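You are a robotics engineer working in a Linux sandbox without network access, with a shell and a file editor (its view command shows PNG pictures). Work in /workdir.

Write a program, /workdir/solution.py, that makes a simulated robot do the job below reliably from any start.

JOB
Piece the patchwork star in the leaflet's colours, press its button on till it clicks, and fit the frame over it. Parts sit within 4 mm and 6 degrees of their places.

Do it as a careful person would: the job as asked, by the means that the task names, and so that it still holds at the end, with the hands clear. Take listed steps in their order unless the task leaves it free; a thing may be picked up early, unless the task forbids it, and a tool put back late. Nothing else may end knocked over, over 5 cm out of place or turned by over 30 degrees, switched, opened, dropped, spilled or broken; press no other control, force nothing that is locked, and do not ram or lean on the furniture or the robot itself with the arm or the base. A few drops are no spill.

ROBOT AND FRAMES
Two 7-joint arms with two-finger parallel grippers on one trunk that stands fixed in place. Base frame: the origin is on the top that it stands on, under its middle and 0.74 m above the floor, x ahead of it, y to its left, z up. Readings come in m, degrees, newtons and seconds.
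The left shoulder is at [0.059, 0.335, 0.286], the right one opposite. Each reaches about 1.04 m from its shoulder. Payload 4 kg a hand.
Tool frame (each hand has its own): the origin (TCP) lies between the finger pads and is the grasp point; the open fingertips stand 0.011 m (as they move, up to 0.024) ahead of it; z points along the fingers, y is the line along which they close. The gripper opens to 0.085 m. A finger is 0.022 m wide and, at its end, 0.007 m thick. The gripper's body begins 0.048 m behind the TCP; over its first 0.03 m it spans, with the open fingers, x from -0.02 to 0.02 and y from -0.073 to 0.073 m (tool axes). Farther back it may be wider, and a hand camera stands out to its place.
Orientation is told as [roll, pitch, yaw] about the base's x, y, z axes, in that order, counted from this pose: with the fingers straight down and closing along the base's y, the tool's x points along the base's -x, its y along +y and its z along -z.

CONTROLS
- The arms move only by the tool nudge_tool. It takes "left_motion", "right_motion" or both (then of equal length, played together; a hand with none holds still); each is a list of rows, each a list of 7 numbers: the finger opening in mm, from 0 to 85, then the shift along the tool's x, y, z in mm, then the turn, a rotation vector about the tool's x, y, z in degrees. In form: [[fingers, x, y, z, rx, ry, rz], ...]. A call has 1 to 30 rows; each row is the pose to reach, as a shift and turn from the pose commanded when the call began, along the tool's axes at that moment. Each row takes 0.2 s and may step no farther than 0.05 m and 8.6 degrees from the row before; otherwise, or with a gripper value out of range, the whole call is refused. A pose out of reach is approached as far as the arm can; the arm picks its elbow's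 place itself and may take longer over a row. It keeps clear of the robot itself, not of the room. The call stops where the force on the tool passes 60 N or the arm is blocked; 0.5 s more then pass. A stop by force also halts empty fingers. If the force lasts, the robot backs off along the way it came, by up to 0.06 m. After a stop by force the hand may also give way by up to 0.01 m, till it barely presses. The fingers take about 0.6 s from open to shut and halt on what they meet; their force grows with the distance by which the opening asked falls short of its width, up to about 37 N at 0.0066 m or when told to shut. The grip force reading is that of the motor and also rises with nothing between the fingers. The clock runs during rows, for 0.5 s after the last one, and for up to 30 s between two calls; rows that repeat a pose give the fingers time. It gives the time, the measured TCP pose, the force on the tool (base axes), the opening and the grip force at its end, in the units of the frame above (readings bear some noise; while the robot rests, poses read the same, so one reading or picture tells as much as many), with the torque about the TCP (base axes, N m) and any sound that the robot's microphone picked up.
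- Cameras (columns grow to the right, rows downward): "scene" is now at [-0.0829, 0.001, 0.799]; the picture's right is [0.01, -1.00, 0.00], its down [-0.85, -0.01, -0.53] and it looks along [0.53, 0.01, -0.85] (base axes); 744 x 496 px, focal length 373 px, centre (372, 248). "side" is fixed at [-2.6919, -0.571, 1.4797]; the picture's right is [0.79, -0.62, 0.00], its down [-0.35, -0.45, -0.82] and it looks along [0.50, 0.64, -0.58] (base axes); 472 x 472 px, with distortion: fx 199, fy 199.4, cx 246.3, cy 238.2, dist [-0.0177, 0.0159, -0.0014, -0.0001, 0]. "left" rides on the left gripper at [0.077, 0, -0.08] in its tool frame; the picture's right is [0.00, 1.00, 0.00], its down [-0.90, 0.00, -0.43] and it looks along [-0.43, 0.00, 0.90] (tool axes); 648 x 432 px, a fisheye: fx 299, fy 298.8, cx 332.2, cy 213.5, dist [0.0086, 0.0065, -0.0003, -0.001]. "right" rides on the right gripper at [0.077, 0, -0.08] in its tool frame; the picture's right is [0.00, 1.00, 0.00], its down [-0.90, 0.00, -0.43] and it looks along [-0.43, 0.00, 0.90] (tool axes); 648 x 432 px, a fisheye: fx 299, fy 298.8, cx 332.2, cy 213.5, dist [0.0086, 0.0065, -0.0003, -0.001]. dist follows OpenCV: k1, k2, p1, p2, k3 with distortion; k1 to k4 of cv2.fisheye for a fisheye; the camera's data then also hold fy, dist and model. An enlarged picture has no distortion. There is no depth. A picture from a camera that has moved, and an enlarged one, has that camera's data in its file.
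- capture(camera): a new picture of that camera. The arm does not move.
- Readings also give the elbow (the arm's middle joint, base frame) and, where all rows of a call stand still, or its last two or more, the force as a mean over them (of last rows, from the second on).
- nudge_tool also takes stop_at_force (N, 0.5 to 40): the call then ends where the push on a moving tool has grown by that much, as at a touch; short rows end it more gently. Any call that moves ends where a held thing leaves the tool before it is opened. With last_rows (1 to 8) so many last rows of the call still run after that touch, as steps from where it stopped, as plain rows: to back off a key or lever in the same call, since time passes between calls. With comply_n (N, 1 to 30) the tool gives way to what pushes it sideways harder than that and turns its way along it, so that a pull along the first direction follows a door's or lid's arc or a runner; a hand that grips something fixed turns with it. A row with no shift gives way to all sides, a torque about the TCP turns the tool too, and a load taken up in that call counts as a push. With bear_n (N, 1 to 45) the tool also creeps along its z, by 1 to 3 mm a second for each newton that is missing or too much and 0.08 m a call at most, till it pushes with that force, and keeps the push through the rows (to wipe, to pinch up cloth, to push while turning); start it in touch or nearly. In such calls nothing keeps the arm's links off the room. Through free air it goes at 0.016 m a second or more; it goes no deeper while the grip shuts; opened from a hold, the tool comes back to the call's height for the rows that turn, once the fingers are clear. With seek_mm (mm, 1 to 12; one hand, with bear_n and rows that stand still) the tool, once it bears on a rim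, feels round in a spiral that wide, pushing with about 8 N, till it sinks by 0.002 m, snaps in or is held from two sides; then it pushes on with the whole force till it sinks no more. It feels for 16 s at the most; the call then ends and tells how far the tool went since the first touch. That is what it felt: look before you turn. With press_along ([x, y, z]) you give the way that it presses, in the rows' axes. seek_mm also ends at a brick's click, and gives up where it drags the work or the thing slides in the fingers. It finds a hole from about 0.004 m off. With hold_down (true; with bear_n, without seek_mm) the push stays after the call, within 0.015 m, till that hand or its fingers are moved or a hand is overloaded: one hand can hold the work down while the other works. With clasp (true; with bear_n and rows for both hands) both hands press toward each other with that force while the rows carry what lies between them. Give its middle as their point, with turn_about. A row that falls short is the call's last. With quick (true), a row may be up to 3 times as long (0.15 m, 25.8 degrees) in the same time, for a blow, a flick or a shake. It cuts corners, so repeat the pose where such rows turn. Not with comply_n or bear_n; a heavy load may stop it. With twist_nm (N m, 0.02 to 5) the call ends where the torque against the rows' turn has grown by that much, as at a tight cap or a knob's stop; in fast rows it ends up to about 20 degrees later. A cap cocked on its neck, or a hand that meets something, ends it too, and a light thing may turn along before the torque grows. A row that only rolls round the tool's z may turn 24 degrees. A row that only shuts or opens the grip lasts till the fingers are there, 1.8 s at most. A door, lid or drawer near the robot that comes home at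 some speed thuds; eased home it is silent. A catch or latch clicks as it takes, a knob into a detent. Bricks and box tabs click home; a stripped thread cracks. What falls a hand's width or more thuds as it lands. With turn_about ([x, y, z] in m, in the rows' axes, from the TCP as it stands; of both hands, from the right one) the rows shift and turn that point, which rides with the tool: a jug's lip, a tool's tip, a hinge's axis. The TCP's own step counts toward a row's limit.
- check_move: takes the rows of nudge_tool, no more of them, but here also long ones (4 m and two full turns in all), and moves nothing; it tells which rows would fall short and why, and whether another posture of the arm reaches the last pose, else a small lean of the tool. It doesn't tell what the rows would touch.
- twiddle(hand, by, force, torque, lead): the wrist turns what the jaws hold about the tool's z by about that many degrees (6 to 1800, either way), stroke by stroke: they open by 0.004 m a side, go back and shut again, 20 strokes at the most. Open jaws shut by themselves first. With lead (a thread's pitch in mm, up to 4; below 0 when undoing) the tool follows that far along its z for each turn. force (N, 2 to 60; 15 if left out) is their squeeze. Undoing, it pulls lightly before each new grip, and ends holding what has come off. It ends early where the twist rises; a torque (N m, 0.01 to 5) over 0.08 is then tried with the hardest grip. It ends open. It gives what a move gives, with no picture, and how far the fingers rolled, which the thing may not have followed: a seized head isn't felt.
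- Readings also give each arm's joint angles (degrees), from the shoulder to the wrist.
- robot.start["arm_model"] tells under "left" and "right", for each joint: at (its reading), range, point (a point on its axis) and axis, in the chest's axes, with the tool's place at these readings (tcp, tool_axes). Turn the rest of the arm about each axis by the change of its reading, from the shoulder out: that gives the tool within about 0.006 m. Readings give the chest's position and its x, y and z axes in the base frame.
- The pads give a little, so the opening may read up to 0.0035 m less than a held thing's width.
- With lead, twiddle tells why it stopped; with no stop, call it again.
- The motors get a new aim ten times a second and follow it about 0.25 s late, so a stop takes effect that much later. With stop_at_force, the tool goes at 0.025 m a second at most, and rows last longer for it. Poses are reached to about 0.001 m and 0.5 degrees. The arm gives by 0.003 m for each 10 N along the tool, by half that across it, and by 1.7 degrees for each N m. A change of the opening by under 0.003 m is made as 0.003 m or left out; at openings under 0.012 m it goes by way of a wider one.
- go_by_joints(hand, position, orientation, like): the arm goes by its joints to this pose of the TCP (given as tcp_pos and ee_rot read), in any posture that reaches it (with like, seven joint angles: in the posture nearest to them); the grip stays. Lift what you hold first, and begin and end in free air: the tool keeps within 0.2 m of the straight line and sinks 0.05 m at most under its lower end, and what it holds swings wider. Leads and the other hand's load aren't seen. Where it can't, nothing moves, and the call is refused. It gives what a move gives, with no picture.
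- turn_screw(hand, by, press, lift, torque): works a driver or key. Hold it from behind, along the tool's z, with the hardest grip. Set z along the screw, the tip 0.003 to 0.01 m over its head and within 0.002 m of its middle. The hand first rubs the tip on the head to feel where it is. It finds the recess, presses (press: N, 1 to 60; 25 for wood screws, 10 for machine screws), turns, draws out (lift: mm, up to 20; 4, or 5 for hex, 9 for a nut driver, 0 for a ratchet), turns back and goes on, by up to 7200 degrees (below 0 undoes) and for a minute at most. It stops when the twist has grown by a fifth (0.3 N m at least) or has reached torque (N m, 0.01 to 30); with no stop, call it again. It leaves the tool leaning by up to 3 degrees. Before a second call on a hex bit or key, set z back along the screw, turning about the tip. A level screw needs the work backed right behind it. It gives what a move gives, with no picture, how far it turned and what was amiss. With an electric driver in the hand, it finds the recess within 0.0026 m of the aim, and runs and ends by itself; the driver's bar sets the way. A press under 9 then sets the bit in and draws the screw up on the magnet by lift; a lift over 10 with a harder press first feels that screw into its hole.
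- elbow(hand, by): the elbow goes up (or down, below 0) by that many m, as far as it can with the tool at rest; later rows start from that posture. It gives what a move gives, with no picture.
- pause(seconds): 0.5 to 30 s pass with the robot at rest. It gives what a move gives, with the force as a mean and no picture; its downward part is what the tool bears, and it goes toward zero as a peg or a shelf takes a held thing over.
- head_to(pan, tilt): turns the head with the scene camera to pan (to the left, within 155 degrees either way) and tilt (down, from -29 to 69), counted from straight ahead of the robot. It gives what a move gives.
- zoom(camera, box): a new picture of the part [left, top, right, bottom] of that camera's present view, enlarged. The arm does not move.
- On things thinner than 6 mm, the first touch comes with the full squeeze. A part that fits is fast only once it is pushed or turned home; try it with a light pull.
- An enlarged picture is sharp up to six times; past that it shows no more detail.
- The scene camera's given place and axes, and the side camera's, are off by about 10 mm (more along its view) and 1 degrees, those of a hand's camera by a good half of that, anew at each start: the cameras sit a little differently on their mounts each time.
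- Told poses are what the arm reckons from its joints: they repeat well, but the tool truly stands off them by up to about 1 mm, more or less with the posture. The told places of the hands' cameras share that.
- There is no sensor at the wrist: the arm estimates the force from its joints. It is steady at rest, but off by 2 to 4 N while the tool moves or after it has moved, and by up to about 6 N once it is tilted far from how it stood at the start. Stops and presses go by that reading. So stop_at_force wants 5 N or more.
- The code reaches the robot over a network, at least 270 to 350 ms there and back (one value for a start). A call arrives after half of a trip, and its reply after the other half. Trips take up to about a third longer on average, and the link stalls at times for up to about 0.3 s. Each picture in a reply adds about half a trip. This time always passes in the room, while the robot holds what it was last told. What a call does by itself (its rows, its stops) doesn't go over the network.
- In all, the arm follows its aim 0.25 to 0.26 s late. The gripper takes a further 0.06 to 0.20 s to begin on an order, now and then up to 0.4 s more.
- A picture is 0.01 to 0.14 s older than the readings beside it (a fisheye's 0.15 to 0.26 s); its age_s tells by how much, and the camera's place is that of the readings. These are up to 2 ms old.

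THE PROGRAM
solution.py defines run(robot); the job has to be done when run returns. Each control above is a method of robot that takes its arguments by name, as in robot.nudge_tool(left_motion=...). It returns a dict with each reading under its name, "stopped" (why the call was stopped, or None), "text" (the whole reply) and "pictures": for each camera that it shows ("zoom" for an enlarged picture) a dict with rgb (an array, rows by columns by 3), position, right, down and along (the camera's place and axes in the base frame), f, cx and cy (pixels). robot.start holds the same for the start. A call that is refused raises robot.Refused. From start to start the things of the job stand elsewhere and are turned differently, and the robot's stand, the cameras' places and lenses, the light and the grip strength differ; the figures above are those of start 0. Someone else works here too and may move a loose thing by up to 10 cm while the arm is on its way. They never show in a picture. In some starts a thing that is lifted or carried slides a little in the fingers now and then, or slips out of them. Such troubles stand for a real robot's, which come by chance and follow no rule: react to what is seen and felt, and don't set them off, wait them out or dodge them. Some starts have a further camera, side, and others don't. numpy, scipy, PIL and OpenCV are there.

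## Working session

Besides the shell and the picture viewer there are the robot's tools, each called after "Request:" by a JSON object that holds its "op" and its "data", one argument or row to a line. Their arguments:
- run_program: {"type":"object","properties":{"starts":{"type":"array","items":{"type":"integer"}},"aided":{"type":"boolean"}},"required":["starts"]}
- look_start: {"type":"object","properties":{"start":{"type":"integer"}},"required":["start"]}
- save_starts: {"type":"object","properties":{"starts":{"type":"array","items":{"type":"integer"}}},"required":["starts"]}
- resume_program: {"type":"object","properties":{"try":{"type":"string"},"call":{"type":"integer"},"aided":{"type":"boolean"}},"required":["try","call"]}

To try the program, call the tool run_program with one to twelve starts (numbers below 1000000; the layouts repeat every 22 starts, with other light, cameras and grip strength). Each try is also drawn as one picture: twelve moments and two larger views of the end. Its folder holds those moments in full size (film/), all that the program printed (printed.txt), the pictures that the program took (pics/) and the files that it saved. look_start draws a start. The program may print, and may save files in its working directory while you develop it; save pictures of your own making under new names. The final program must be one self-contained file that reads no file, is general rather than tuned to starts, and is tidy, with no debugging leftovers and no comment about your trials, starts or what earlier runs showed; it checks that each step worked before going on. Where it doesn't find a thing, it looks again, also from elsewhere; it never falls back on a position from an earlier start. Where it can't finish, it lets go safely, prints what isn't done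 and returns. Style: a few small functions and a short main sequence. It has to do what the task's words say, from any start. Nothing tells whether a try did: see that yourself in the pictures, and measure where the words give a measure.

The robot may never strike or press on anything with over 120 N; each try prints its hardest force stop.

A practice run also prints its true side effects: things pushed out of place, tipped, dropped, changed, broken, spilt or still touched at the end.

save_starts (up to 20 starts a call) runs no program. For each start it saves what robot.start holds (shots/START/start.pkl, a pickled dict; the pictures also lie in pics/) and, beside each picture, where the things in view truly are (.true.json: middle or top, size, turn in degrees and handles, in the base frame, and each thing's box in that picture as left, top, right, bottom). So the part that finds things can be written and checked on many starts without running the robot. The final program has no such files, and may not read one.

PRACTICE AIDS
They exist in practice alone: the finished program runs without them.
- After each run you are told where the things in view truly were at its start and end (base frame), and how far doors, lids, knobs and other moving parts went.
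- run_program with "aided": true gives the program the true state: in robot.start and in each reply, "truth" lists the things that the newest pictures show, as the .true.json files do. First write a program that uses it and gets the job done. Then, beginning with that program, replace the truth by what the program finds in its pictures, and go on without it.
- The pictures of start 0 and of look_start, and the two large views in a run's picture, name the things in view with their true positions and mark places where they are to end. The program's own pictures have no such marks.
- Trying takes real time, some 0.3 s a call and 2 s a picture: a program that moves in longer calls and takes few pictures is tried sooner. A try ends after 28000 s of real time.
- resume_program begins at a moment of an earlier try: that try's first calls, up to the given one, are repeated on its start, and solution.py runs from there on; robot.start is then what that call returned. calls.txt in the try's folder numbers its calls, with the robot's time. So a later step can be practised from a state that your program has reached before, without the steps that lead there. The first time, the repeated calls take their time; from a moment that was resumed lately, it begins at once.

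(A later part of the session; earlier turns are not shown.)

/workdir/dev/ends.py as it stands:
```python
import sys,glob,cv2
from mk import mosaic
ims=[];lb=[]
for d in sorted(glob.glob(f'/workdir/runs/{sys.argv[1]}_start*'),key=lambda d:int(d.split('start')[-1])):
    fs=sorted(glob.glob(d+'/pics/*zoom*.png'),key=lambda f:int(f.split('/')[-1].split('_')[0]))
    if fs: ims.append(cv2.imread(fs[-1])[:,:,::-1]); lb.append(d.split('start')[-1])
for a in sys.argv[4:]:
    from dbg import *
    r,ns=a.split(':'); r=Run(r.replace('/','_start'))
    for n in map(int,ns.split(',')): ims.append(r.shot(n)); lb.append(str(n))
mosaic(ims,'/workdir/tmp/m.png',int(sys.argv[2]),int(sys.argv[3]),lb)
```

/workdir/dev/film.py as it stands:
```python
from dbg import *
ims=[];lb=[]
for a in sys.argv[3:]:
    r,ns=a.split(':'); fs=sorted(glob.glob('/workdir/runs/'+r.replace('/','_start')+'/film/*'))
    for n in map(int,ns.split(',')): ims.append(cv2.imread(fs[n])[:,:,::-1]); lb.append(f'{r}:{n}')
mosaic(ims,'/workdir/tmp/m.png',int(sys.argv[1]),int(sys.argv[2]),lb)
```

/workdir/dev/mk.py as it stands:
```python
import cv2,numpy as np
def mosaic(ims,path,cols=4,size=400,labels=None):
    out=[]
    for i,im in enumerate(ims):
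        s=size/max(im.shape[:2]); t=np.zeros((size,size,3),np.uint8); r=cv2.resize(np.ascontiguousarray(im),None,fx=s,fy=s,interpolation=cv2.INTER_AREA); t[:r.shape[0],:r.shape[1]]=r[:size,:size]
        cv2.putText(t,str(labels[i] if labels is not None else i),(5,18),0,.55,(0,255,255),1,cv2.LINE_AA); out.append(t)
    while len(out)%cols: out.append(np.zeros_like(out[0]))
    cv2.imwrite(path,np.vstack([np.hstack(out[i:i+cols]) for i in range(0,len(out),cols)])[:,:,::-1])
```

View /workdir/tmp/m.png

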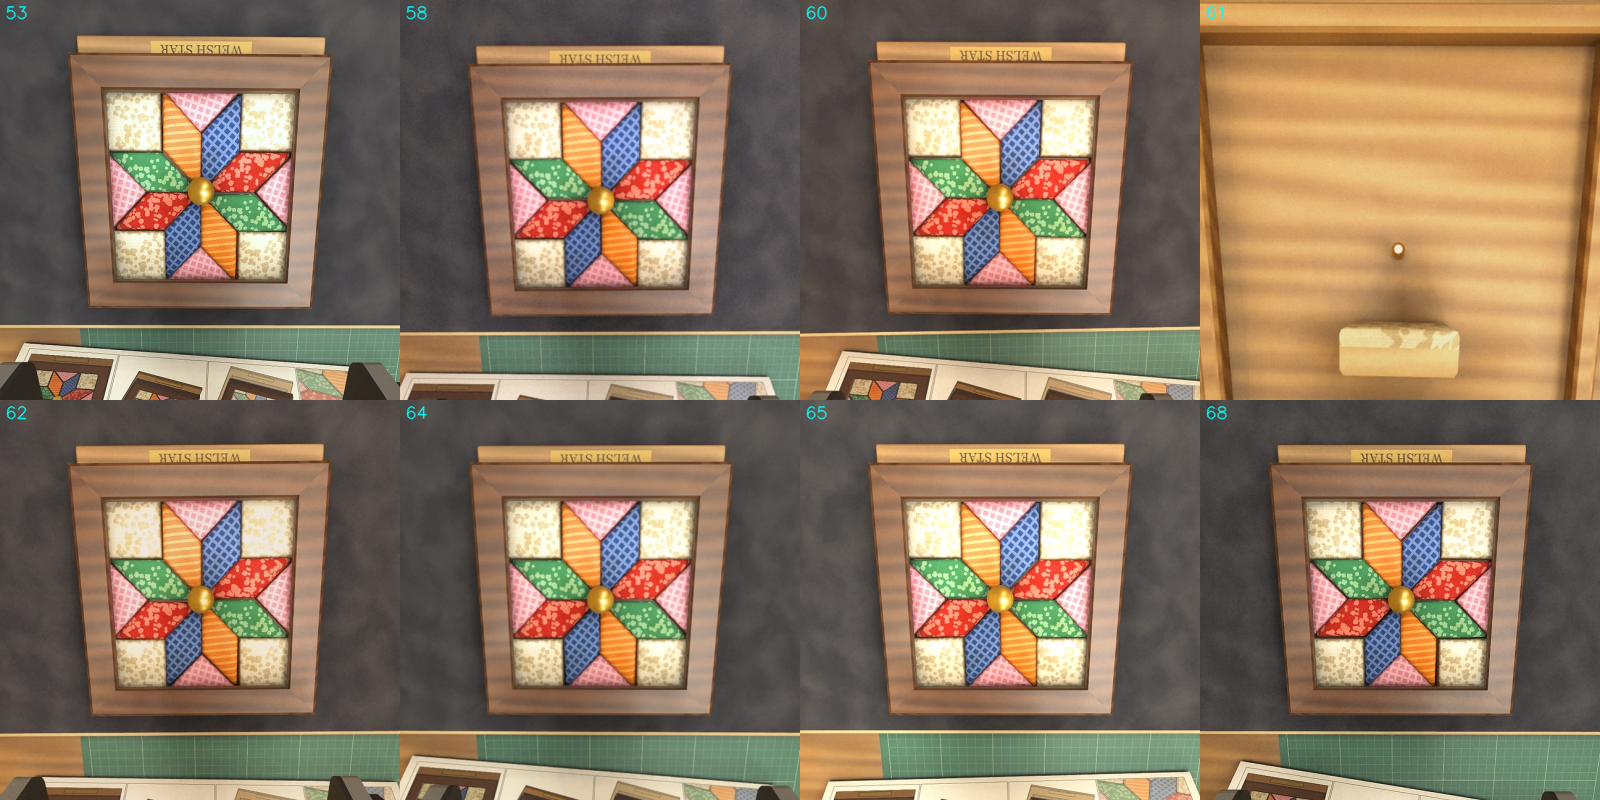

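Request:
{"op": "run_program", "data": {
  "starts": [69,70,71,72,73,74,75,76,77,78,85,90]
}}

```text
start 69: the program ran to its end; ended at 544 s after 293 calls; force stops 0; side effects: none; picture: runs/033_start69/film.png
truly, at the start (base frame, m): cream square patch middle [0.127, -0.12, 0.019], turned 45.0 degrees; cream square patch middle [0.184, -0.064, 0.019], turned 45.0 degrees; cream square patch middle [0.24, -0.007, 0.019], turned 45.0 degrees; cream square patch middle [0.297, 0.049, 0.019], turned 45.0 degrees; pink triangle patch middle [0.715, 0.104, 0.019], turned 45.0 degrees; pink triangle patch middle [0.763, 0.152, 0.019], turned 45.0 degrees; pink triangle patch middle [0.811, 0.2, 0.019], turned 45.0 degrees; pink triangle patch middle [0.859, 0.248, 0.019], turned 45.0 degrees; red diamond patch middle [0.35, -0.227, 0.019], turned 135.0 degrees; blue diamond patch middle [0.209, -0.187, 0.019], turned 135.0 degrees; orange diamond patch middle [0.361, -0.035, 0.019], turned 135.0 degrees; green diamond patch middle [0.401, -0.176, 0.019], turned 135.0 degrees; red diamond patch middle [0.31, -0.086, 0.019], turned 135.0 degrees; blue diamond patch middle [0.452, -0.125, 0.019], turned 135.0 degrees; orange diamond patch middle [0.299, -0.278, 0.019], turned 135.0 degrees; green diamond patch middle [0.26, -0.136, 0.019], turned 135.0 degrees
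truly, at the end (base frame, m): cream square patch middle [0.564, 0.088, 0.031], turned 135.0 degrees; cream square patch middle [0.478, 0.002, 0.031], turned 45.0 degrees; cream square patch middle [0.393, 0.089, 0.031], turned 45.0 degrees; cream square patch middle [0.478, 0.174, 0.031], turned 45.0 degrees; pink triangle patch middle [0.526, 0.136, 0.031], turned 45.0 degrees; pink triangle patch middle [0.429, 0.136, 0.031], turned 135.0 degrees; pink triangle patch middle [0.429, 0.04, 0.031], turned -135.0 degrees; pink triangle patch middle [0.526, 0.041, 0.031], turned -45.0 degrees; red diamond patch middle [0.461, 0.046, 0.031], turned 68.0 degrees; blue diamond patch middle [0.496, 0.046, 0.031], turned 113.0 degrees; orange diamond patch middle [0.436, 0.106, 0.031], turned 157.0 degrees; green diamond patch middle [0.436, 0.071, 0.031], turned -157.0 degrees; red diamond patch middle [0.495, 0.131, 0.031], turned -113.0 degrees; blue diamond patch middle [0.46, 0.132, 0.031], turned 112.0 degrees; orange diamond patch middle [0.521, 0.071, 0.031], turned 157.0 degrees; green diamond patch middle [0.52, 0.107, 0.031], turned -158.0 degrees

start 70: the program ran to its end; ended at 590 s after 314 calls; force stops 0; side effects: none; picture: runs/033_start70/film.png
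truly, at the start (base frame, m): cream square patch middle [0.127, -0.12, 0.019], turned 45.0 degrees; cream square patch middle [0.184, -0.064, 0.019], turned 45.0 degrees; cream square patch middle [0.24, -0.007, 0.019], turned 45.0 degrees; cream square patch middle [0.297, 0.049, 0.019], turned 45.0 degrees; pink triangle patch middle [0.715, 0.104, 0.019], turned 45.0 degrees; pink triangle patch middle [0.763, 0.152, 0.019], turned 45.0 degrees; pink triangle patch middle [0.811, 0.2, 0.019], turned 45.0 degrees; pink triangle patch middle [0.859, 0.248, 0.019], turned 45.0 degrees; red diamond patch middle [0.35, -0.227, 0.019], turned 135.0 degrees; blue diamond patch middle [0.209, -0.187, 0.019], turned 135.0 degrees; orange diamond patch middle [0.361, -0.035, 0.019], turned 135.0 degrees; green diamond patch middle [0.401, -0.176, 0.019], turned 135.0 degrees; red diamond patch middle [0.31, -0.086, 0.019], turned 135.0 degrees; blue diamond patch middle [0.452, -0.125, 0.019], turned 135.0 degrees; orange diamond patch middle [0.299, -0.278, 0.019], turned 135.0 degrees; green diamond patch middle [0.26, -0.136, 0.019], turned 135.0 degrees
truly, at the end (base frame, m): cream square patch middle [0.563, 0.088, 0.031], turned 135.0 degrees; cream square patch middle [0.478, 0.004, 0.031], turned 45.0 degrees; cream square patch middle [0.393, 0.089, 0.031], turned 45.0 degrees; cream square patch middle [0.478, 0.174, 0.031], turned 45.0 degrees; pink triangle patch middle [0.526, 0.137, 0.031], turned 46.0 degrees; pink triangle patch middle [0.429, 0.136, 0.031], turned 135.0 degrees; pink triangle patch middle [0.43, 0.039, 0.031], turned -135.0 degrees; pink triangle patch middle [0.526, 0.041, 0.031], turned -45.0 degrees; red diamond patch middle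 [0.46, 0.046, 0.031], turned 68.0 degrees; blue diamond patch middle [0.495, 0.047, 0.031], turned 113.0 degrees; orange diamond patch middle [0.435, 0.107, 0.031], turned 158.0 degrees; green diamond patch middle [0.436, 0.071, 0.031], turned -157.0 degrees; red diamond patch middle [0.496, 0.131, 0.031], turned -112.0 degrees; blue diamond patch middle [0.461, 0.131, 0.031], turned 113.0 degrees; orange diamond patch middle [0.52, 0.071, 0.031], turned 158.0 degrees; green diamond patch middle [0.52, 0.107, 0.031], turned -156.0 degrees

start 71: the program ran to its end; ended at 981 s after 498 calls; force stops 0; side effects: none; picture: runs/033_start71/film.png
truly, at the start (base frame, m): cream square patch middle [0.127, -0.12, 0.019], turned 45.0 degrees; cream square patch middle [0.184, -0.064, 0.019], turned 45.0 degrees; cream square patch middle [0.24, -0.007, 0.019], turned 45.0 degrees; cream square patch middle [0.297, 0.049, 0.019], turned 45.0 degrees; pink triangle patch middle [0.715, 0.104, 0.019], turned 45.0 degrees; pink triangle patch middle [0.763, 0.152, 0.019], turned 45.0 degrees; pink triangle patch middle [0.811, 0.2, 0.019], turned 45.0 degrees; pink triangle patch middle [0.859, 0.248, 0.019], turned 45.0 degrees; red diamond patch middle [0.35, -0.227, 0.019], turned 135.0 degrees; blue diamond patch middle [0.209, -0.187, 0.019], turned 135.0 degrees; orange diamond patch middle [0.361, -0.035, 0.019], turned 135.0 degrees; green diamond patch middle [0.401, -0.176, 0.019], turned 135.0 degrees; red diamond patch middle [0.31, -0.086, 0.019], turned 135.0 degrees; blue diamond patch middle [0.452, -0.125, 0.019], turned 135.0 degrees; orange diamond patch middle [0.299, -0.278, 0.019], turned 135.0 degrees; green diamond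 patch middle [0.26, -0.136, 0.019], turned 135.0 degrees
truly, at the end (base frame, m): cream square patch middle [0.564, 0.087, 0.031], turned 135.0 degrees; cream square patch middle [0.478, 0.002, 0.031], turned 45.0 degrees; cream square patch middle [0.392, 0.088, 0.031], turned 45.0 degrees; cream square patch middle [0.477, 0.173, 0.031], turned 45.0 degrees; pink triangle patch middle [0.526, 0.136, 0.031], turned 46.0 degrees; pink triangle patch middle [0.43, 0.137, 0.031], turned 135.0 degrees; pink triangle patch middle [0.43, 0.04, 0.031], turned -135.0 degrees; pink triangle patch middle [0.528, 0.04, 0.031], turned -45.0 degrees; red diamond patch middle [0.461, 0.045, 0.031], turned 68.0 degrees; blue diamond patch middle [0.496, 0.046, 0.031], turned 112.0 degrees; orange diamond patch middle [0.433, 0.107, 0.031], turned 158.0 degrees; green diamond patch middle [0.436, 0.071, 0.031], turned -158.0 degrees; red diamond patch middle [0.496, 0.131, 0.031], turned -113.0 degrees; blue diamond patch middle [0.46, 0.13, 0.031], turned 113.0 degrees; orange diamond patch middle [0.52, 0.07, 0.031], turned 157.0 degrees; green diamond patch middle [0.521, 0.105, 0.031], turned -157.0 degrees
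Trouble: the brass button sits badly in the fingers

start 72: the program ran to its end; ended at 689 s after 349 calls; force stops 0; side effects: none; picture: runs/033_start72/film.png
truly, at the start (base frame, m): cream square patch middle [0.127, -0.12, 0.019], turned 45.0 degrees; cream square patch middle [0.184, -0.064, 0.019], turned 45.0 degrees; cream square patch middle [0.24, -0.007, 0.019], turned 45.0 degrees; cream square patch middle [0.297, 0.049, 0.019], turned 45.0 degrees; pink triangle patch middle [0.715, 0.104, 0.019], turned 45.0 degrees; pink triangle patch middle [0.763, 0.152, 0.019], turned 45.0 degrees; pink triangle patch middle [0.811, 0.2, 0.019], turned 45.0 degrees; pink triangle patch middle [0.859, 0.248, 0.019], turned 45.0 degrees; red diamond patch middle [0.35, -0.227, 0.019], turned 135.0 degrees; blue diamond patch middle [0.209, -0.187, 0.019], turned 135.0 degrees; orange diamond patch middle [0.361, -0.035, 0.019], turned 135.0 degrees; green diamond patch middle [0.401, -0.176, 0.019], turned 135.0 degrees; red diamond patch middle [0.31, -0.086, 0.019], turned 135.0 degrees; blue diamond patch middle [0.452, -0.125, 0.019], turned 135.0 degrees; orange diamond patch middle [0.299, -0.278, 0.019], turned 135.0 degrees; green diamond patch middle [0.26, -0.136, 0.019], turned 135.0 degrees
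truly, at the end (base frame, m): cream square patch middle [0.562, 0.089, 0.031], turned 135.0 degrees; cream square patch middle [0.477, 0.003, 0.031], turned 44.0 degrees; cream square patch middle [0.392, 0.088, 0.031], turned 45.0 degrees; cream square patch middle [0.477, 0.174, 0.031], turned 45.0 degrees; pink triangle patch middle [0.525, 0.136, 0.031], turned 45.0 degrees; pink triangle patch middle [0.428, 0.136, 0.031], turned 134.0 degrees; pink triangle patch middle [0.429, 0.04, 0.031], turned -135.0 degrees; pink triangle patch middle [0.525, 0.039, 0.031], turned -45.0 degrees; red diamond patch middle [0.459, 0.045, 0.031], turned 67.0 degrees; blue diamond patch middle [0.495, 0.046, 0.031], turned 112.0 degrees; orange diamond patch middle [0.435, 0.106, 0.031], turned 157.0 degrees; green diamond patch middle [0.435, 0.071, 0.031], turned -158.0 degrees; red diamond patch middle [0.495, 0.131, 0.031], turned -113.0 degrees; blue diamond patch middle [0.459, 0.131, 0.031], turned 112.0 degrees; orange diamond patch middle [0.519, 0.071, 0.031], turned 157.0 degrees; green diamond patch middle [0.519, 0.105, 0.031], turned -158.0 degrees
Trouble: the blue diamond has slipped out
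Trouble: the brass button has slipped out

start 73: the program ran to its end; ended at 619 s after 329 calls; force stops 0; side effects: none; picture: runs/033_start73/film.png
truly, at the start (base frame, m): cream square patch middle [0.127, -0.12, 0.019], turned 45.0 degrees; cream square patch middle [0.184, -0.064, 0.019], turned 45.0 degrees; cream square patch middle [0.24, -0.007, 0.019], turned 45.0 degrees; cream square patch middle [0.297, 0.049, 0.019], turned 45.0 degrees; pink triangle patch middle [0.715, 0.104, 0.019], turned 45.0 degrees; pink triangle patch middle [0.763, 0.152, 0.019], turned 45.0 degrees; pink triangle patch middle [0.811, 0.2, 0.019], turned 45.0 degrees; pink triangle patch middle [0.859, 0.248, 0.019], turned 45.0 degrees; red diamond patch middle [0.35, -0.227, 0.019], turned 135.0 degrees; blue diamond patch middle [0.209, -0.187, 0.019], turned 135.0 degrees; orange diamond patch middle [0.361, -0.035, 0.019], turned 135.0 degrees; green diamond patch middle [0.401, -0.176, 0.019], turned 135.0 degrees; red diamond patch middle [0.31, -0.086, 0.019], turned 135.0 degrees; blue diamond patch middle [0.452, -0.125, 0.019], turned 135.0 degrees; orange diamond patch middle [0.299, -0.278, 0.019], turned 135.0 degrees; green diamond patch middle [0.26, -0.136, 0.019], turned 135.0 degrees
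truly, at the end (base frame, m): cream square patch middle [0.563, 0.089, 0.031], turned 135.0 degrees; cream square patch middle [0.477, 0.003, 0.031], turned 45.0 degrees; cream square patch middle [0.392, 0.088, 0.031], turned 45.0 degrees; cream square patch middle [0.477, 0.173, 0.031], turned 45.0 degrees; pink triangle patch middle [0.526, 0.136, 0.031], turned 45.0 degrees; pink triangle patch middle [0.429, 0.136, 0.031], turned 135.0 degrees; pink triangle patch middle [0.43, 0.039, 0.031], turned -135.0 degrees; pink triangle patch middle [0.525, 0.039, 0.031], turned -45.0 degrees; red diamond patch middle [0.46, 0.046, 0.031], turned 68.0 degrees; blue diamond patch middle [0.495, 0.045, 0.031], turned 113.0 degrees; orange diamond patch middle [0.436, 0.106, 0.031], turned 157.0 degrees; green diamond patch middle [0.435, 0.07, 0.031], turned -156.0 degrees; red diamond patch middle [0.494, 0.131, 0.031], turned -113.0 degrees; blue diamond patch middle [0.46, 0.131, 0.031], turned 112.0 degrees; orange diamond patch middle [0.519, 0.07, 0.031], turned 157.0 degrees; green diamond patch middle [0.52, 0.106, 0.031], turned -157.0 degrees

start 74: the program ran to its end; ended at 738 s after 373 calls; force stops 0; side effects: none; picture: runs/033_start74/film.png
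truly, at the start (base frame, m): cream square patch middle [0.425, -0.345, 0.019], turned 90.0 degrees; cream square patch middle [0.425, -0.265, 0.019], turned 90.0 degrees; cream square patch middle [0.425, -0.185, 0.019], turned 90.0 degrees; cream square patch middle [0.425, -0.105, 0.019], turned 90.0 degrees; pink triangle patch middle [0.682, 0.229, 0.019], turned 90.0 degrees; pink triangle patch middle [0.682, 0.297, 0.019], turned 90.0 degrees; pink triangle patch middle [0.682, 0.365, 0.019], turned 90.0 degrees; pink triangle patch middle [0.682, 0.433, 0.019], turned 90.0 degrees; red diamond patch middle [0.658, -0.263, 0.019], turned 180.0 degrees; blue diamond patch middle [0.53, -0.335, 0.019], turned 180.0 degrees; orange diamond patch middle [0.53, -0.119, 0.019], turned 180.0 degrees; green diamond patch middle [0.658, -0.191, 0.019], turned 180.0 degrees; red diamond patch middle [0.53, -0.191, 0.019], turned 180.0 degrees; blue diamond patch middle [0.658, -0.119, 0.019], turned 180.0 degrees; orange diamond patch middle [0.658, -0.335, 0.019], turned 180.0 degrees; green diamond patch middle [0.53, -0.263, 0.019], turned 180.0 degrees
truly, at the end (base frame, m): cream square patch middle [0.586, 0.112, 0.031], turned 91.0 degrees; cream square patch middle [0.586, -0.009, 0.031], turned 90.0 degrees; cream square patch middle [0.465, -0.01, 0.031], turned 89.0 degrees; cream square patch middle [0.464, 0.112, 0.031], turned 90.0 degrees; pink triangle patch middle [0.526, 0.119, 0.031], turned 90.0 degrees; pink triangle patch middle [0.457, 0.051, 0.031], turned 179.0 degrees; pink triangle patch middle [0.526, -0.017, 0.031], turned -90.0 degrees; pink triangle patch middle [0.594, 0.05, 0.031], turned 0.0 degrees; red diamond patch middle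 [0.544, 0.009, 0.031], turned -68.0 degrees; blue diamond patch middle [0.569, 0.033, 0.031], turned 157.0 degrees; orange diamond patch middle [0.482, 0.033, 0.031], turned -159.0 degrees; green diamond patch middle [0.508, 0.007, 0.031], turned -112.0 degrees; red diamond patch middle [0.508, 0.095, 0.031], turned 112.0 degrees; blue diamond patch middle [0.482, 0.069, 0.031], turned 157.0 degrees; orange diamond patch middle [0.569, 0.068, 0.031], turned -157.0 degrees; green diamond patch middle [0.544, 0.092, 0.031], turned -112.0 degrees

start 75: the program ran to its end; ended at 608 s after 324 calls; force stops 0; side effects: none; picture: runs/033_start75/film.png
truly, at the start (base frame, m): cream square patch middle [0.127, -0.12, 0.019], turned 45.0 degrees; cream square patch middle [0.184, -0.064, 0.019], turned 45.0 degrees; cream square patch middle [0.24, -0.007, 0.019], turned 45.0 degrees; cream square patch middle [0.297, 0.049, 0.019], turned 45.0 degrees; pink triangle patch middle [0.715, 0.104, 0.019], turned 45.0 degrees; pink triangle patch middle [0.763, 0.152, 0.019], turned 45.0 degrees; pink triangle patch middle [0.811, 0.2, 0.019], turned 45.0 degrees; pink triangle patch middle [0.859, 0.248, 0.019], turned 45.0 degrees; red diamond patch middle [0.35, -0.227, 0.019], turned 135.0 degrees; blue diamond patch middle [0.209, -0.187, 0.019], turned 135.0 degrees; orange diamond patch middle [0.361, -0.035, 0.019], turned 135.0 degrees; green diamond patch middle [0.401, -0.176, 0.019], turned 135.0 degrees; red diamond patch middle [0.31, -0.086, 0.019], turned 135.0 degrees; blue diamond patch middle [0.452, -0.125, 0.019], turned 135.0 degrees; orange diamond patch middle [0.299, -0.278, 0.019], turned 135.0 degrees; green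 diamond patch middle [0.26, -0.136, 0.019], turned 135.0 degrees
truly, at the end (base frame, m): cream square patch middle [0.563, 0.087, 0.031], turned 135.0 degrees; cream square patch middle [0.478, 0.002, 0.031], turned 45.0 degrees; cream square patch middle [0.391, 0.088, 0.031], turned 45.0 degrees; cream square patch middle [0.478, 0.174, 0.031], turned 45.0 degrees; pink triangle patch middle [0.525, 0.135, 0.031], turned 45.0 degrees; pink triangle patch middle [0.429, 0.135, 0.031], turned 135.0 degrees; pink triangle patch middle [0.428, 0.04, 0.031], turned -135.0 degrees; pink triangle patch middle [0.526, 0.04, 0.031], turned -45.0 degrees; red diamond patch middle [0.46, 0.046, 0.031], turned 67.0 degrees; blue diamond patch middle [0.496, 0.045, 0.031], turned 112.0 degrees; orange diamond patch middle [0.435, 0.105, 0.031], turned 158.0 degrees; green diamond patch middle [0.435, 0.07, 0.031], turned -158.0 degrees; red diamond patch middle [0.496, 0.13, 0.031], turned -112.0 degrees; blue diamond patch middle [0.459, 0.131, 0.031], turned 112.0 degrees; orange diamond patch middle [0.52, 0.07, 0.031], turned 158.0 degrees; green diamond patch middle [0.521, 0.105, 0.031], turned -157.0 degrees
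Trouble: the fingers have missed the cream square

start 76: the program ran to its end; ended at 916 s after 427 calls; force stops 0; side effects: none; picture: runs/033_start76/film.png
truly, at the start (base frame, m): cream square patch middle [0.127, -0.12, 0.019], turned 45.0 degrees; cream square patch middle [0.184, -0.064, 0.019], turned 45.0 degrees; cream square patch middle [0.24, -0.007, 0.019], turned 45.0 degrees; cream square patch middle [0.297, 0.049, 0.019], turned 45.0 degrees; pink triangle patch middle [0.715, 0.104, 0.019], turned 45.0 degrees; pink triangle patch middle [0.763, 0.152, 0.019], turned 45.0 degrees; pink triangle patch middle [0.811, 0.2, 0.019], turned 45.0 degrees; pink triangle patch middle [0.859, 0.248, 0.019], turned 45.0 degrees; red diamond patch middle [0.35, -0.227, 0.019], turned 135.0 degrees; blue diamond patch middle [0.209, -0.187, 0.019], turned 135.0 degrees; orange diamond patch middle [0.361, -0.035, 0.019], turned 135.0 degrees; green diamond patch middle [0.401, -0.176, 0.019], turned 135.0 degrees; red diamond patch middle [0.31, -0.086, 0.019], turned 135.0 degrees; blue diamond patch middle [0.452, -0.125, 0.019], turned 135.0 degrees; orange diamond patch middle [0.299, -0.278, 0.019], turned 135.0 degrees; green diamond patch middle [0.26, -0.136, 0.019], turned 135.0 degrees
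truly, at the end (base frame, m): cream square patch middle [0.563, 0.088, 0.031], turned 135.0 degrees; cream square patch middle [0.477, 0.003, 0.031], turned 45.0 degrees; cream square patch middle [0.391, 0.088, 0.031], turned 45.0 degrees; cream square patch middle [0.477, 0.174, 0.031], turned 45.0 degrees; pink triangle patch middle [0.525, 0.135, 0.031], turned 45.0 degrees; pink triangle patch middle [0.429, 0.135, 0.031], turned 134.0 degrees; pink triangle patch middle [0.429, 0.04, 0.031], turned -135.0 degrees; pink triangle patch middle [0.525, 0.041, 0.031], turned -45.0 degrees; red diamond patch middle [0.459, 0.045, 0.031], turned 67.0 degrees; blue diamond patch middle [0.494, 0.047, 0.031], turned 113.0 degrees; orange diamond patch middle [0.435, 0.105, 0.031], turned 158.0 degrees; green diamond patch middle [0.434, 0.07, 0.031], turned -158.0 degrees; red diamond patch middle [0.495, 0.13, 0.031], turned -112.0 degrees; blue diamond patch middle [0.459, 0.131, 0.031], turned 111.0 degrees; orange diamond patch middle [0.519, 0.071, 0.031], turned 158.0 degrees; green diamond patch middle [0.519, 0.106, 0.031], turned -157.0 degrees
Trouble: the fingers have missed the pink triangle
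Trouble: the blue diamond has slipped out
Trouble: the blue diamond has slipped out

start 77: the program ran to its end; ended at 566 s after 310 calls; force stops 0; side effects: none; picture: runs/033_start77/film.png
truly, at the start (base frame, m): cream square patch middle [0.127, -0.12, 0.019], turned 45.0 degrees; cream square patch middle [0.184, -0.064, 0.019], turned 45.0 degrees; cream square patch middle [0.24, -0.007, 0.019], turned 45.0 degrees; cream square patch middle [0.297, 0.049, 0.019], turned 45.0 degrees; pink triangle patch middle [0.715, 0.104, 0.019], turned 45.0 degrees; pink triangle patch middle [0.763, 0.152, 0.019], turned 45.0 degrees; pink triangle patch middle [0.811, 0.2, 0.019], turned 45.0 degrees; pink triangle patch middle [0.859, 0.248, 0.019], turned 45.0 degrees; red diamond patch middle [0.35, -0.227, 0.019], turned 135.0 degrees; blue diamond patch middle [0.209, -0.187, 0.019], turned 135.0 degrees; orange diamond patch middle [0.361, -0.035, 0.019], turned 135.0 degrees; green diamond patch middle [0.401, -0.176, 0.019], turned 135.0 degrees; red diamond patch middle [0.31, -0.086, 0.019], turned 135.0 degrees; blue diamond patch middle [0.452, -0.125, 0.019], turned 135.0 degrees; orange diamond patch middle [0.299, -0.278, 0.019], turned 135.0 degrees; green diamond patch middle [0.26, -0.136, 0.019], turned 135.0 degrees
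truly, at the end (base frame, m): cream square patch middle [0.563, 0.089, 0.031], turned 135.0 degrees; cream square patch middle [0.477, 0.004, 0.031], turned 45.0 degrees; cream square patch middle [0.392, 0.089, 0.031], turned 45.0 degrees; cream square patch middle [0.477, 0.173, 0.031], turned 45.0 degrees; pink triangle patch middle [0.525, 0.137, 0.031], turned 45.0 degrees; pink triangle patch middle [0.429, 0.137, 0.031], turned 135.0 degrees; pink triangle patch middle [0.428, 0.041, 0.031], turned -135.0 degrees; pink triangle patch middle [0.526, 0.041, 0.031], turned -47.0 degrees; red diamond patch middle [0.459, 0.047, 0.031], turned 68.0 degrees; blue diamond patch middle [0.494, 0.047, 0.031], turned 113.0 degrees; orange diamond patch middle [0.433, 0.106, 0.031], turned 157.0 degrees; green diamond patch middle [0.433, 0.071, 0.031], turned -158.0 degrees; red diamond patch middle [0.495, 0.131, 0.031], turned -113.0 degrees; blue diamond patch middle [0.459, 0.132, 0.031], turned 112.0 degrees; orange diamond patch middle [0.52, 0.071, 0.031], turned 157.0 degrees; green diamond patch middle [0.52, 0.105, 0.031], turned -158.0 degrees

start 78: the program ran to its end; ended at 1225 s after 571 calls; force stops 0; side effects: none; picture: runs/033_start78/film.png
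truly, at the start (base frame, m): cream square patch middle [0.127, -0.12, 0.019], turned 45.0 degrees; cream square patch middle [0.184, -0.064, 0.019], turned 45.0 degrees; cream square patch middle [0.24, -0.007, 0.019], turned 45.0 degrees; cream square patch middle [0.297, 0.049, 0.019], turned 45.0 degrees; pink triangle patch middle [0.715, 0.104, 0.019], turned 45.0 degrees; pink triangle patch middle [0.763, 0.152, 0.019], turned 45.0 degrees; pink triangle patch middle [0.811, 0.2, 0.019], turned 45.0 degrees; pink triangle patch middle [0.859, 0.248, 0.019], turned 45.0 degrees; red diamond patch middle [0.35, -0.227, 0.019], turned 135.0 degrees; blue diamond patch middle [0.209, -0.187, 0.019], turned 135.0 degrees; orange diamond patch middle [0.361, -0.035, 0.019], turned 135.0 degrees; green diamond patch middle [0.401, -0.176, 0.019], turned 135.0 degrees; red diamond patch middle [0.31, -0.086, 0.019], turned 135.0 degrees; blue diamond patch middle [0.452, -0.125, 0.019], turned 135.0 degrees; orange diamond patch middle [0.299, -0.278, 0.019], turned 135.0 degrees; green diamond patch middle [0.26, -0.136, 0.019], turned 135.0 degrees
truly, at the end (base frame, m): cream square patch middle [0.556, 0.093, 0.031], turned 134.0 degrees; cream square patch middle [0.469, 0.008, 0.031], turned 44.0 degrees; cream square patch middle [0.384, 0.096, 0.031], turned 44.0 degrees; cream square patch middle [0.472, 0.18, 0.031], turned 44.0 degrees; pink triangle patch middle [0.52, 0.141, 0.031], turned 44.0 degrees; pink triangle patch middle [0.423, 0.143, 0.031], turned 134.0 degrees; pink triangle patch middle [0.421, 0.047, 0.031], turned -136.0 degrees; pink triangle patch middle [0.517, 0.046, 0.031], turned -46.0 degrees; red diamond patch middle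 [0.452, 0.05, 0.031], turned -114.0 degrees; blue diamond patch middle [0.486, 0.051, 0.031], turned 111.0 degrees; orange diamond patch middle [0.429, 0.113, 0.031], turned 156.0 degrees; green diamond patch middle [0.426, 0.078, 0.031], turned -159.0 degrees; red diamond patch middle [0.49, 0.138, 0.031], turned -113.0 degrees; blue diamond patch middle [0.454, 0.138, 0.031], turned -66.0 degrees; orange diamond patch middle [0.513, 0.075, 0.031], turned 156.0 degrees; green diamond patch middle [0.513, 0.111, 0.031], turned -158.0 degrees
Trouble: the cream square has slipped out
Trouble: the blue diamond has slipped out
Trouble: the fingers have missed the blue diamond
Trouble: the fingers have missed the blue diamond
Trouble: the fingers have missed the blue diamond
Trouble: the orange diamond has slipped out
Trouble: the orange diamond has slipped out

start 85: the program ran to its end; ended at 869 s after 416 calls; force stops 0; side effects: none; picture: runs/033_start85/film.png
truly, at the start (base frame, m): cream square patch middle [0.425, -0.445, 0.019], turned 90.0 degrees; cream square patch middle [0.425, -0.365, 0.019], turned 90.0 degrees; cream square patch middle [0.425, -0.285, 0.019], turned 90.0 degrees; cream square patch middle [0.425, -0.205, 0.019], turned 90.0 degrees; pink triangle patch middle [0.682, 0.129, 0.019], turned 90.0 degrees; pink triangle patch middle [0.682, 0.197, 0.019], turned 90.0 degrees; pink triangle patch middle [0.682, 0.265, 0.019], turned 90.0 degrees; pink triangle patch middle [0.682, 0.333, 0.019], turned 90.0 degrees; red diamond patch middle [0.658, -0.363, 0.019], turned 180.0 degrees; blue diamond patch middle [0.53, -0.435, 0.019], turned 180.0 degrees; orange diamond patch middle [0.53, -0.219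, 0.019], turned 180.0 degrees; green diamond patch middle [0.658, -0.291, 0.019], turned 180.0 degrees; red diamond patch middle [0.53, -0.291, 0.019], turned 180.0 degrees; blue diamond patch middle [0.658, -0.219, 0.019], turned 180.0 degrees; orange diamond patch middle [0.658, -0.435, 0.019], turned 180.0 degrees; green diamond patch middle [0.53, -0.363, 0.019], turned 180.0 degrees
truly, at the end (base frame, m): cream square patch middle [0.586, 0.01, 0.031], turned 179.0 degrees; cream square patch middle [0.586, -0.11, 0.031], turned 90.0 degrees; cream square patch middle [0.464, -0.111, 0.031], turned 90.0 degrees; cream square patch middle [0.465, 0.009, 0.031], turned 90.0 degrees; pink triangle patch middle [0.525, 0.017, 0.031], turned 90.0 degrees; pink triangle patch middle [0.457, -0.051, 0.031], turned -180.0 degrees; pink triangle patch middle [0.525, -0.118, 0.031], turned -90.0 degrees; pink triangle patch middle [0.593, -0.05, 0.031], turned 0.0 degrees; red diamond patch middle [0.543, -0.093, 0.031], turned 112.0 degrees; blue diamond patch middle [0.568, -0.067, 0.031], turned 157.0 degrees; orange diamond patch middle [0.482, -0.068, 0.031], turned -157.0 degrees; green diamond patch middle [0.506, -0.093, 0.031], turned -112.0 degrees; red diamond patch middle [0.507, -0.008, 0.031], turned -68.0 degrees; blue diamond patch middle [0.482, -0.033, 0.031], turned -22.0 degrees; orange diamond patch middle [0.567, -0.032, 0.031], turned -158.0 degrees; green diamond patch middle [0.542, -0.008, 0.031], turned -113.0 degrees
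Trouble: the cream square has slipped out
Trouble: the blue diamond has slipped out
Trouble: the red diamond has slipped out

start 90: the program ran to its end; ended at 569 s after 283 calls; force stops 0; side effects: none; picture: runs/033_start90/film.png
truly, at the start (base frame, m): cream square patch middle [0.425, -0.345, 0.019], turned 90.0 degrees; cream square patch middle [0.425, -0.265, 0.019], turned 90.0 degrees; cream square patch middle [0.425, -0.185, 0.019], turned 90.0 degrees; cream square patch middle [0.425, -0.105, 0.019], turned 90.0 degrees; pink triangle patch middle [0.682, 0.229, 0.019], turned 90.0 degrees; pink triangle patch middle [0.682, 0.297, 0.019], turned 90.0 degrees; pink triangle patch middle [0.682, 0.365, 0.019], turned 90.0 degrees; pink triangle patch middle [0.682, 0.433, 0.019], turned 90.0 degrees; red diamond patch middle [0.658, -0.263, 0.019], turned 180.0 degrees; blue diamond patch middle [0.53, -0.335, 0.019], turned 180.0 degrees; orange diamond patch middle [0.53, -0.119, 0.019], turned 180.0 degrees; green diamond patch middle [0.658, -0.191, 0.019], turned 180.0 degrees; red diamond patch middle [0.53, -0.191, 0.019], turned 180.0 degrees; blue diamond patch middle [0.658, -0.119, 0.019], turned 180.0 degrees; orange diamond patch middle [0.658, -0.335, 0.019], turned 180.0 degrees; green diamond patch middle [0.53, -0.263, 0.019], turned 180.0 degrees
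truly, at the end (base frame, m): cream square patch middle [0.585, 0.11, 0.031], turned 90.0 degrees; cream square patch middle [0.585, -0.011, 0.031], turned 90.0 degrees; cream square patch middle [0.465, -0.012, 0.031], turned 90.0 degrees; cream square patch middle [0.464, 0.11, 0.031], turned 90.0 degrees; pink triangle patch middle [0.525, 0.117, 0.031], turned 91.0 degrees; pink triangle patch middle [0.457, 0.05, 0.031], turned -180.0 degrees; pink triangle patch middle [0.526, -0.019, 0.031], turned -90.0 degrees; pink triangle patch middle [0.593, 0.049, 0.031], turned 0.0 degrees; red diamond patch middle [0.543, 0.007, 0.031], turned -67.0 degrees; blue diamond patch middle [0.568, 0.032, 0.031], turned 157.0 degrees; orange diamond patch middle [0.482, 0.031, 0.031], turned -158.0 degrees; green diamond patch middle [0.507, 0.006, 0.031], turned -112.0 degrees; red diamond patch middle [0.508, 0.091, 0.031], turned 113.0 degrees; blue diamond patch middle [0.482, 0.068, 0.031], turned 158.0 degrees; orange diamond patch middle [0.568, 0.068, 0.031], turned -157.0 degrees; green diamond patch middle [0.543, 0.093, 0.031], turned -112.0 degrees
```

```bash
cd /workdir; cp solution.py solution_033.py; cat ends.py; ls runs/033_start78 runs/033_start78/film; ls runs/033_start78/pics | tail -5; ./py ends.py 033 4 400
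```

```text
runs/033_start78:
calls.txt
film
film.png
pics
printed.txt
solution.py

runs/033_start78/film:
00_0s.png
01_44s.png
02_99s.png
03_129s.png
04_197s.png
05_282s.png
06_396s.png
07_561s.png
08_776s.png
09_910s.png
10_1066s.png
11_1225s.png
609_zoom.png
614_zoom.json
614_zoom.png
620_zoom.json
620_zoom.pngcat: ends.py: No such file or directory
```

View /workdir/tmp/m.png

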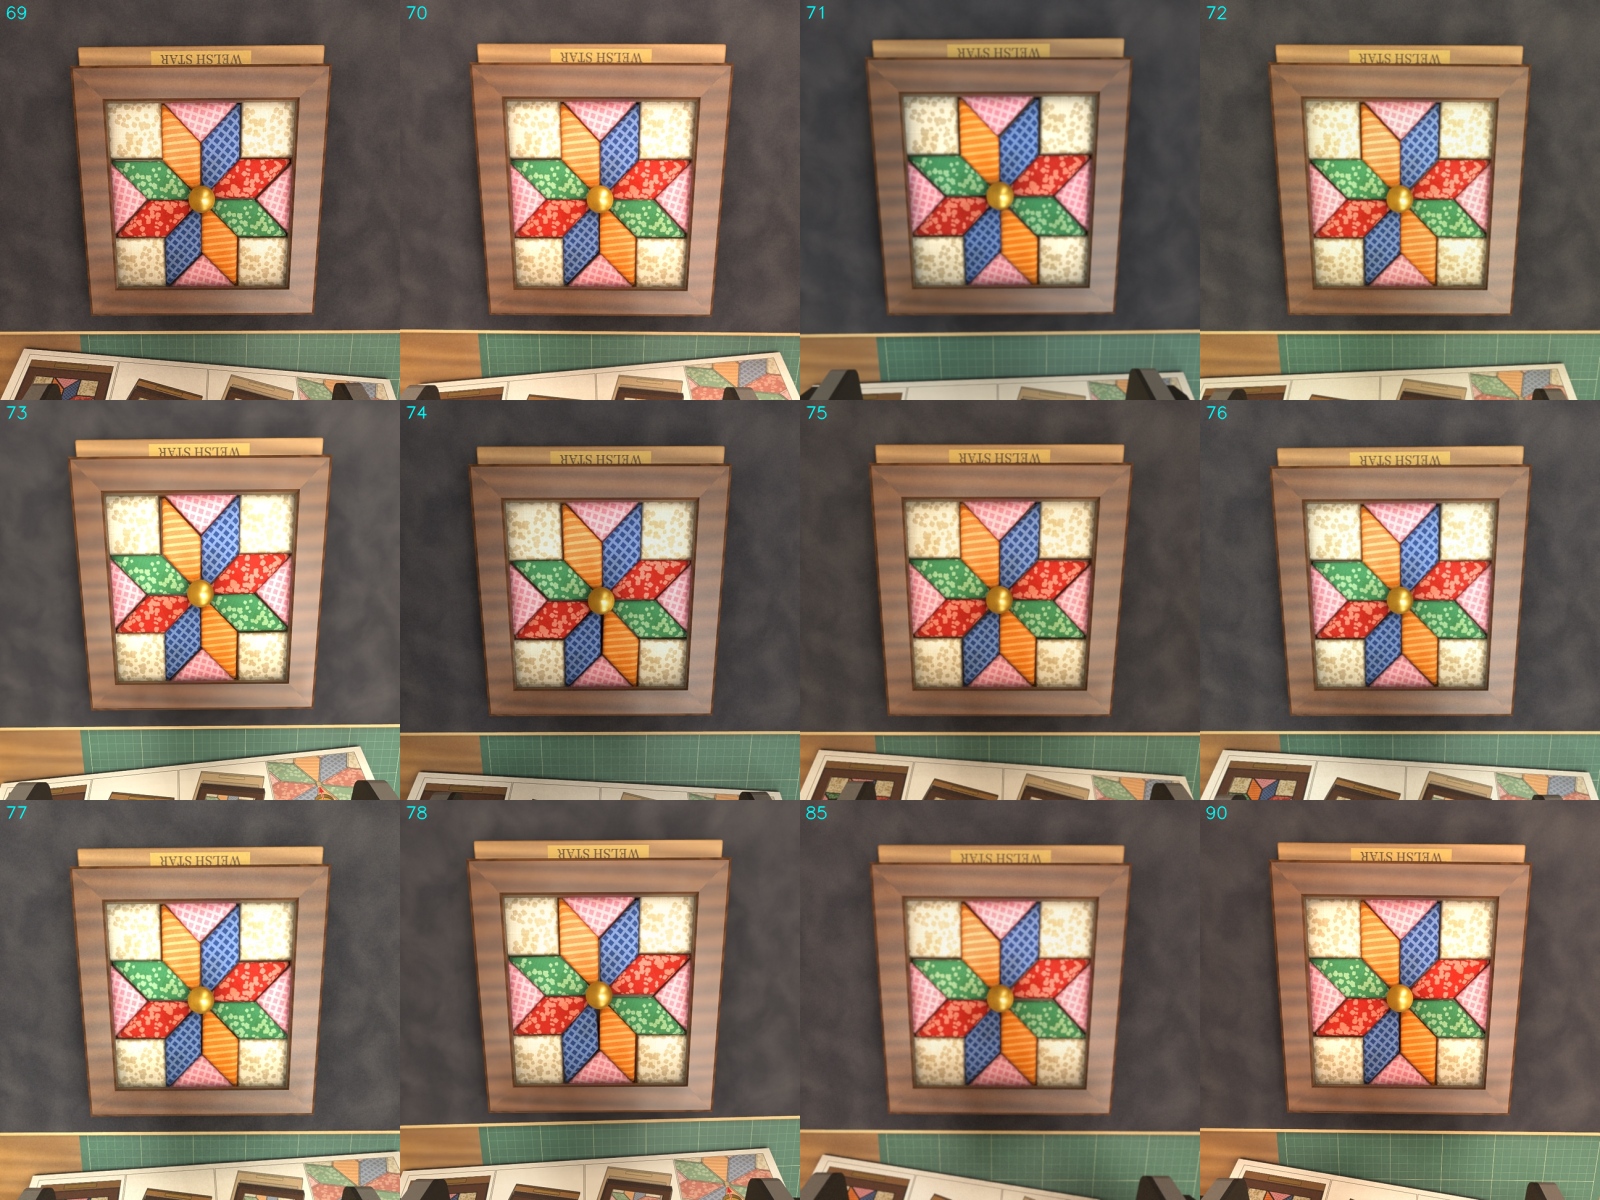

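```bash
cd /workdir; ./py film.py 4 400 033/69:11 033/70:11 033/71:11 033/72:11 033/73:11 033/74:11 033/75:11 033/76:11 033/77:11 033/78:11 033/85:11 033/90:11; head -5 runs/033_start78/calls.txt | cut -c1-300; cat py
```

```text
1 6.5 s nudge_tool
2 7.8 s go_by_joints
3 13.4 s nudge_tool
4 15.7 s go_by_joints
5 17.1 s head_to
#!/bin/bash
cd /workdir/dev; OMP_NUM_THREADS=1 PYTHONPATH=$PYTHONPATH:/workdir/dev python3 "$@"
```

View /workdir/tmp/m.png

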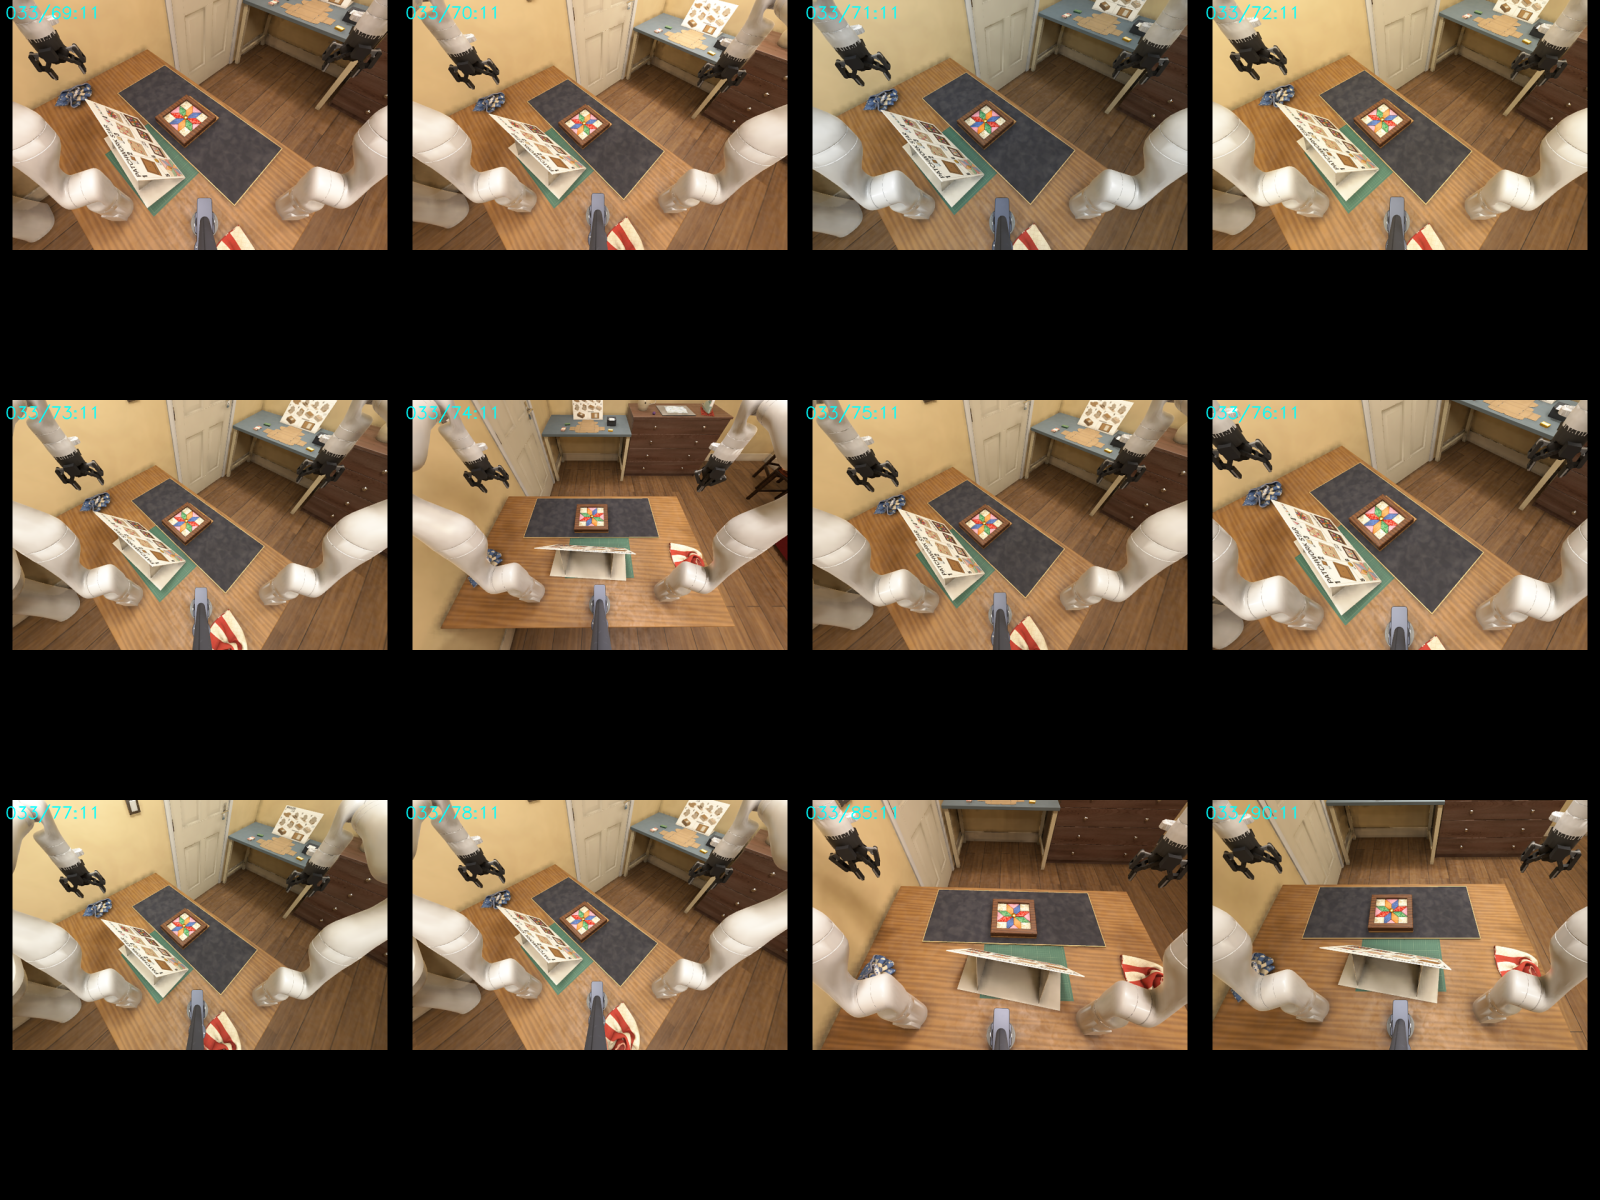

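```bash
cd /workdir; cat dev/pics.py; ls runs/033_start78/pics/*.png | xargs -n1 basename | tr '\n' ' ' | sed 's/_zoom.png//g'
```

```text
from dbg import *
# usage: pics.py cols size run:n,n,n run:n ...
ims=[];lb=[]
for a in sys.argv[3:]:
    r,ns=a.split(':'); R=Run(r.replace('/','_start'))
    for n in map(int,ns.split(',')):
        n=sorted(R.files)[n] if n<0 else min(k for k in R.files if k>=n); ims.append(R.shot(n)); lb.append(f'{r}:{n}')
mosaic(ims,'/workdir/tmp/m.png',int(sys.argv[1]),int(sys.argv[2]),lb)
000_left.png 000_right.png 000_scene.png 000_side.png 008_scene.png 012 014 017 019 022 025 027 030 032 039 040 046 049 055 056 062 065 071 072 078 080 095 097 100 102 105 107 110 113 115 122 123 129 131 137 138 143 150 151 153 159 160 165 168 173 174 180 186 187 190 195 196 202 208 209 211 217 218 223 225 238 241 243 245 247 249 253 255 257 259 266 278 280 282 284 287 289 292 294 296 299 310 313 315 317 319 321 325 327 329 331 344 346 348 350 353 355 358 360 362 364 371 374 376 378 403 405 407 409 411 416 417 422 429 430 432 444 450 452 454 456 458 470 472 475 477 479 481 484 486 488 490 497 498 503 509 510 516 517 519 524 525 530 532 538 539 544 546 551 552 557 559 565 566 571 573 578 579 584 586 588 593 594 599 609 614 620 
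```

```bash
cd /workdir; ./py pics.py 4 400 033/78:225,255,257,259,266,294,296,299,321,325,329,331,360,362,364,371
```

```text
Traceback (most recent call last):
  File "/workdir/dev/pics.py", line 5, in <module>
    r,ns=a.split(':'); R=Run(r.replace('/','_start'))
                         ~~~^^^^^^^^^^^^^^^^^^^^^^^^^
  File "/workdir/dev/dbg.py", line 18, in __init__
    s.start,L,s.fits=pickle.load(open(s.d+'/log.pkl','rb')); s.L=[None]+L
                                 ~~~~^^^^^^^^^^^^^^^^^^^^^
FileNotFoundError: [Errno 2] No such file or directory: '/workdir/runs/033_start78/log.pkl'
```

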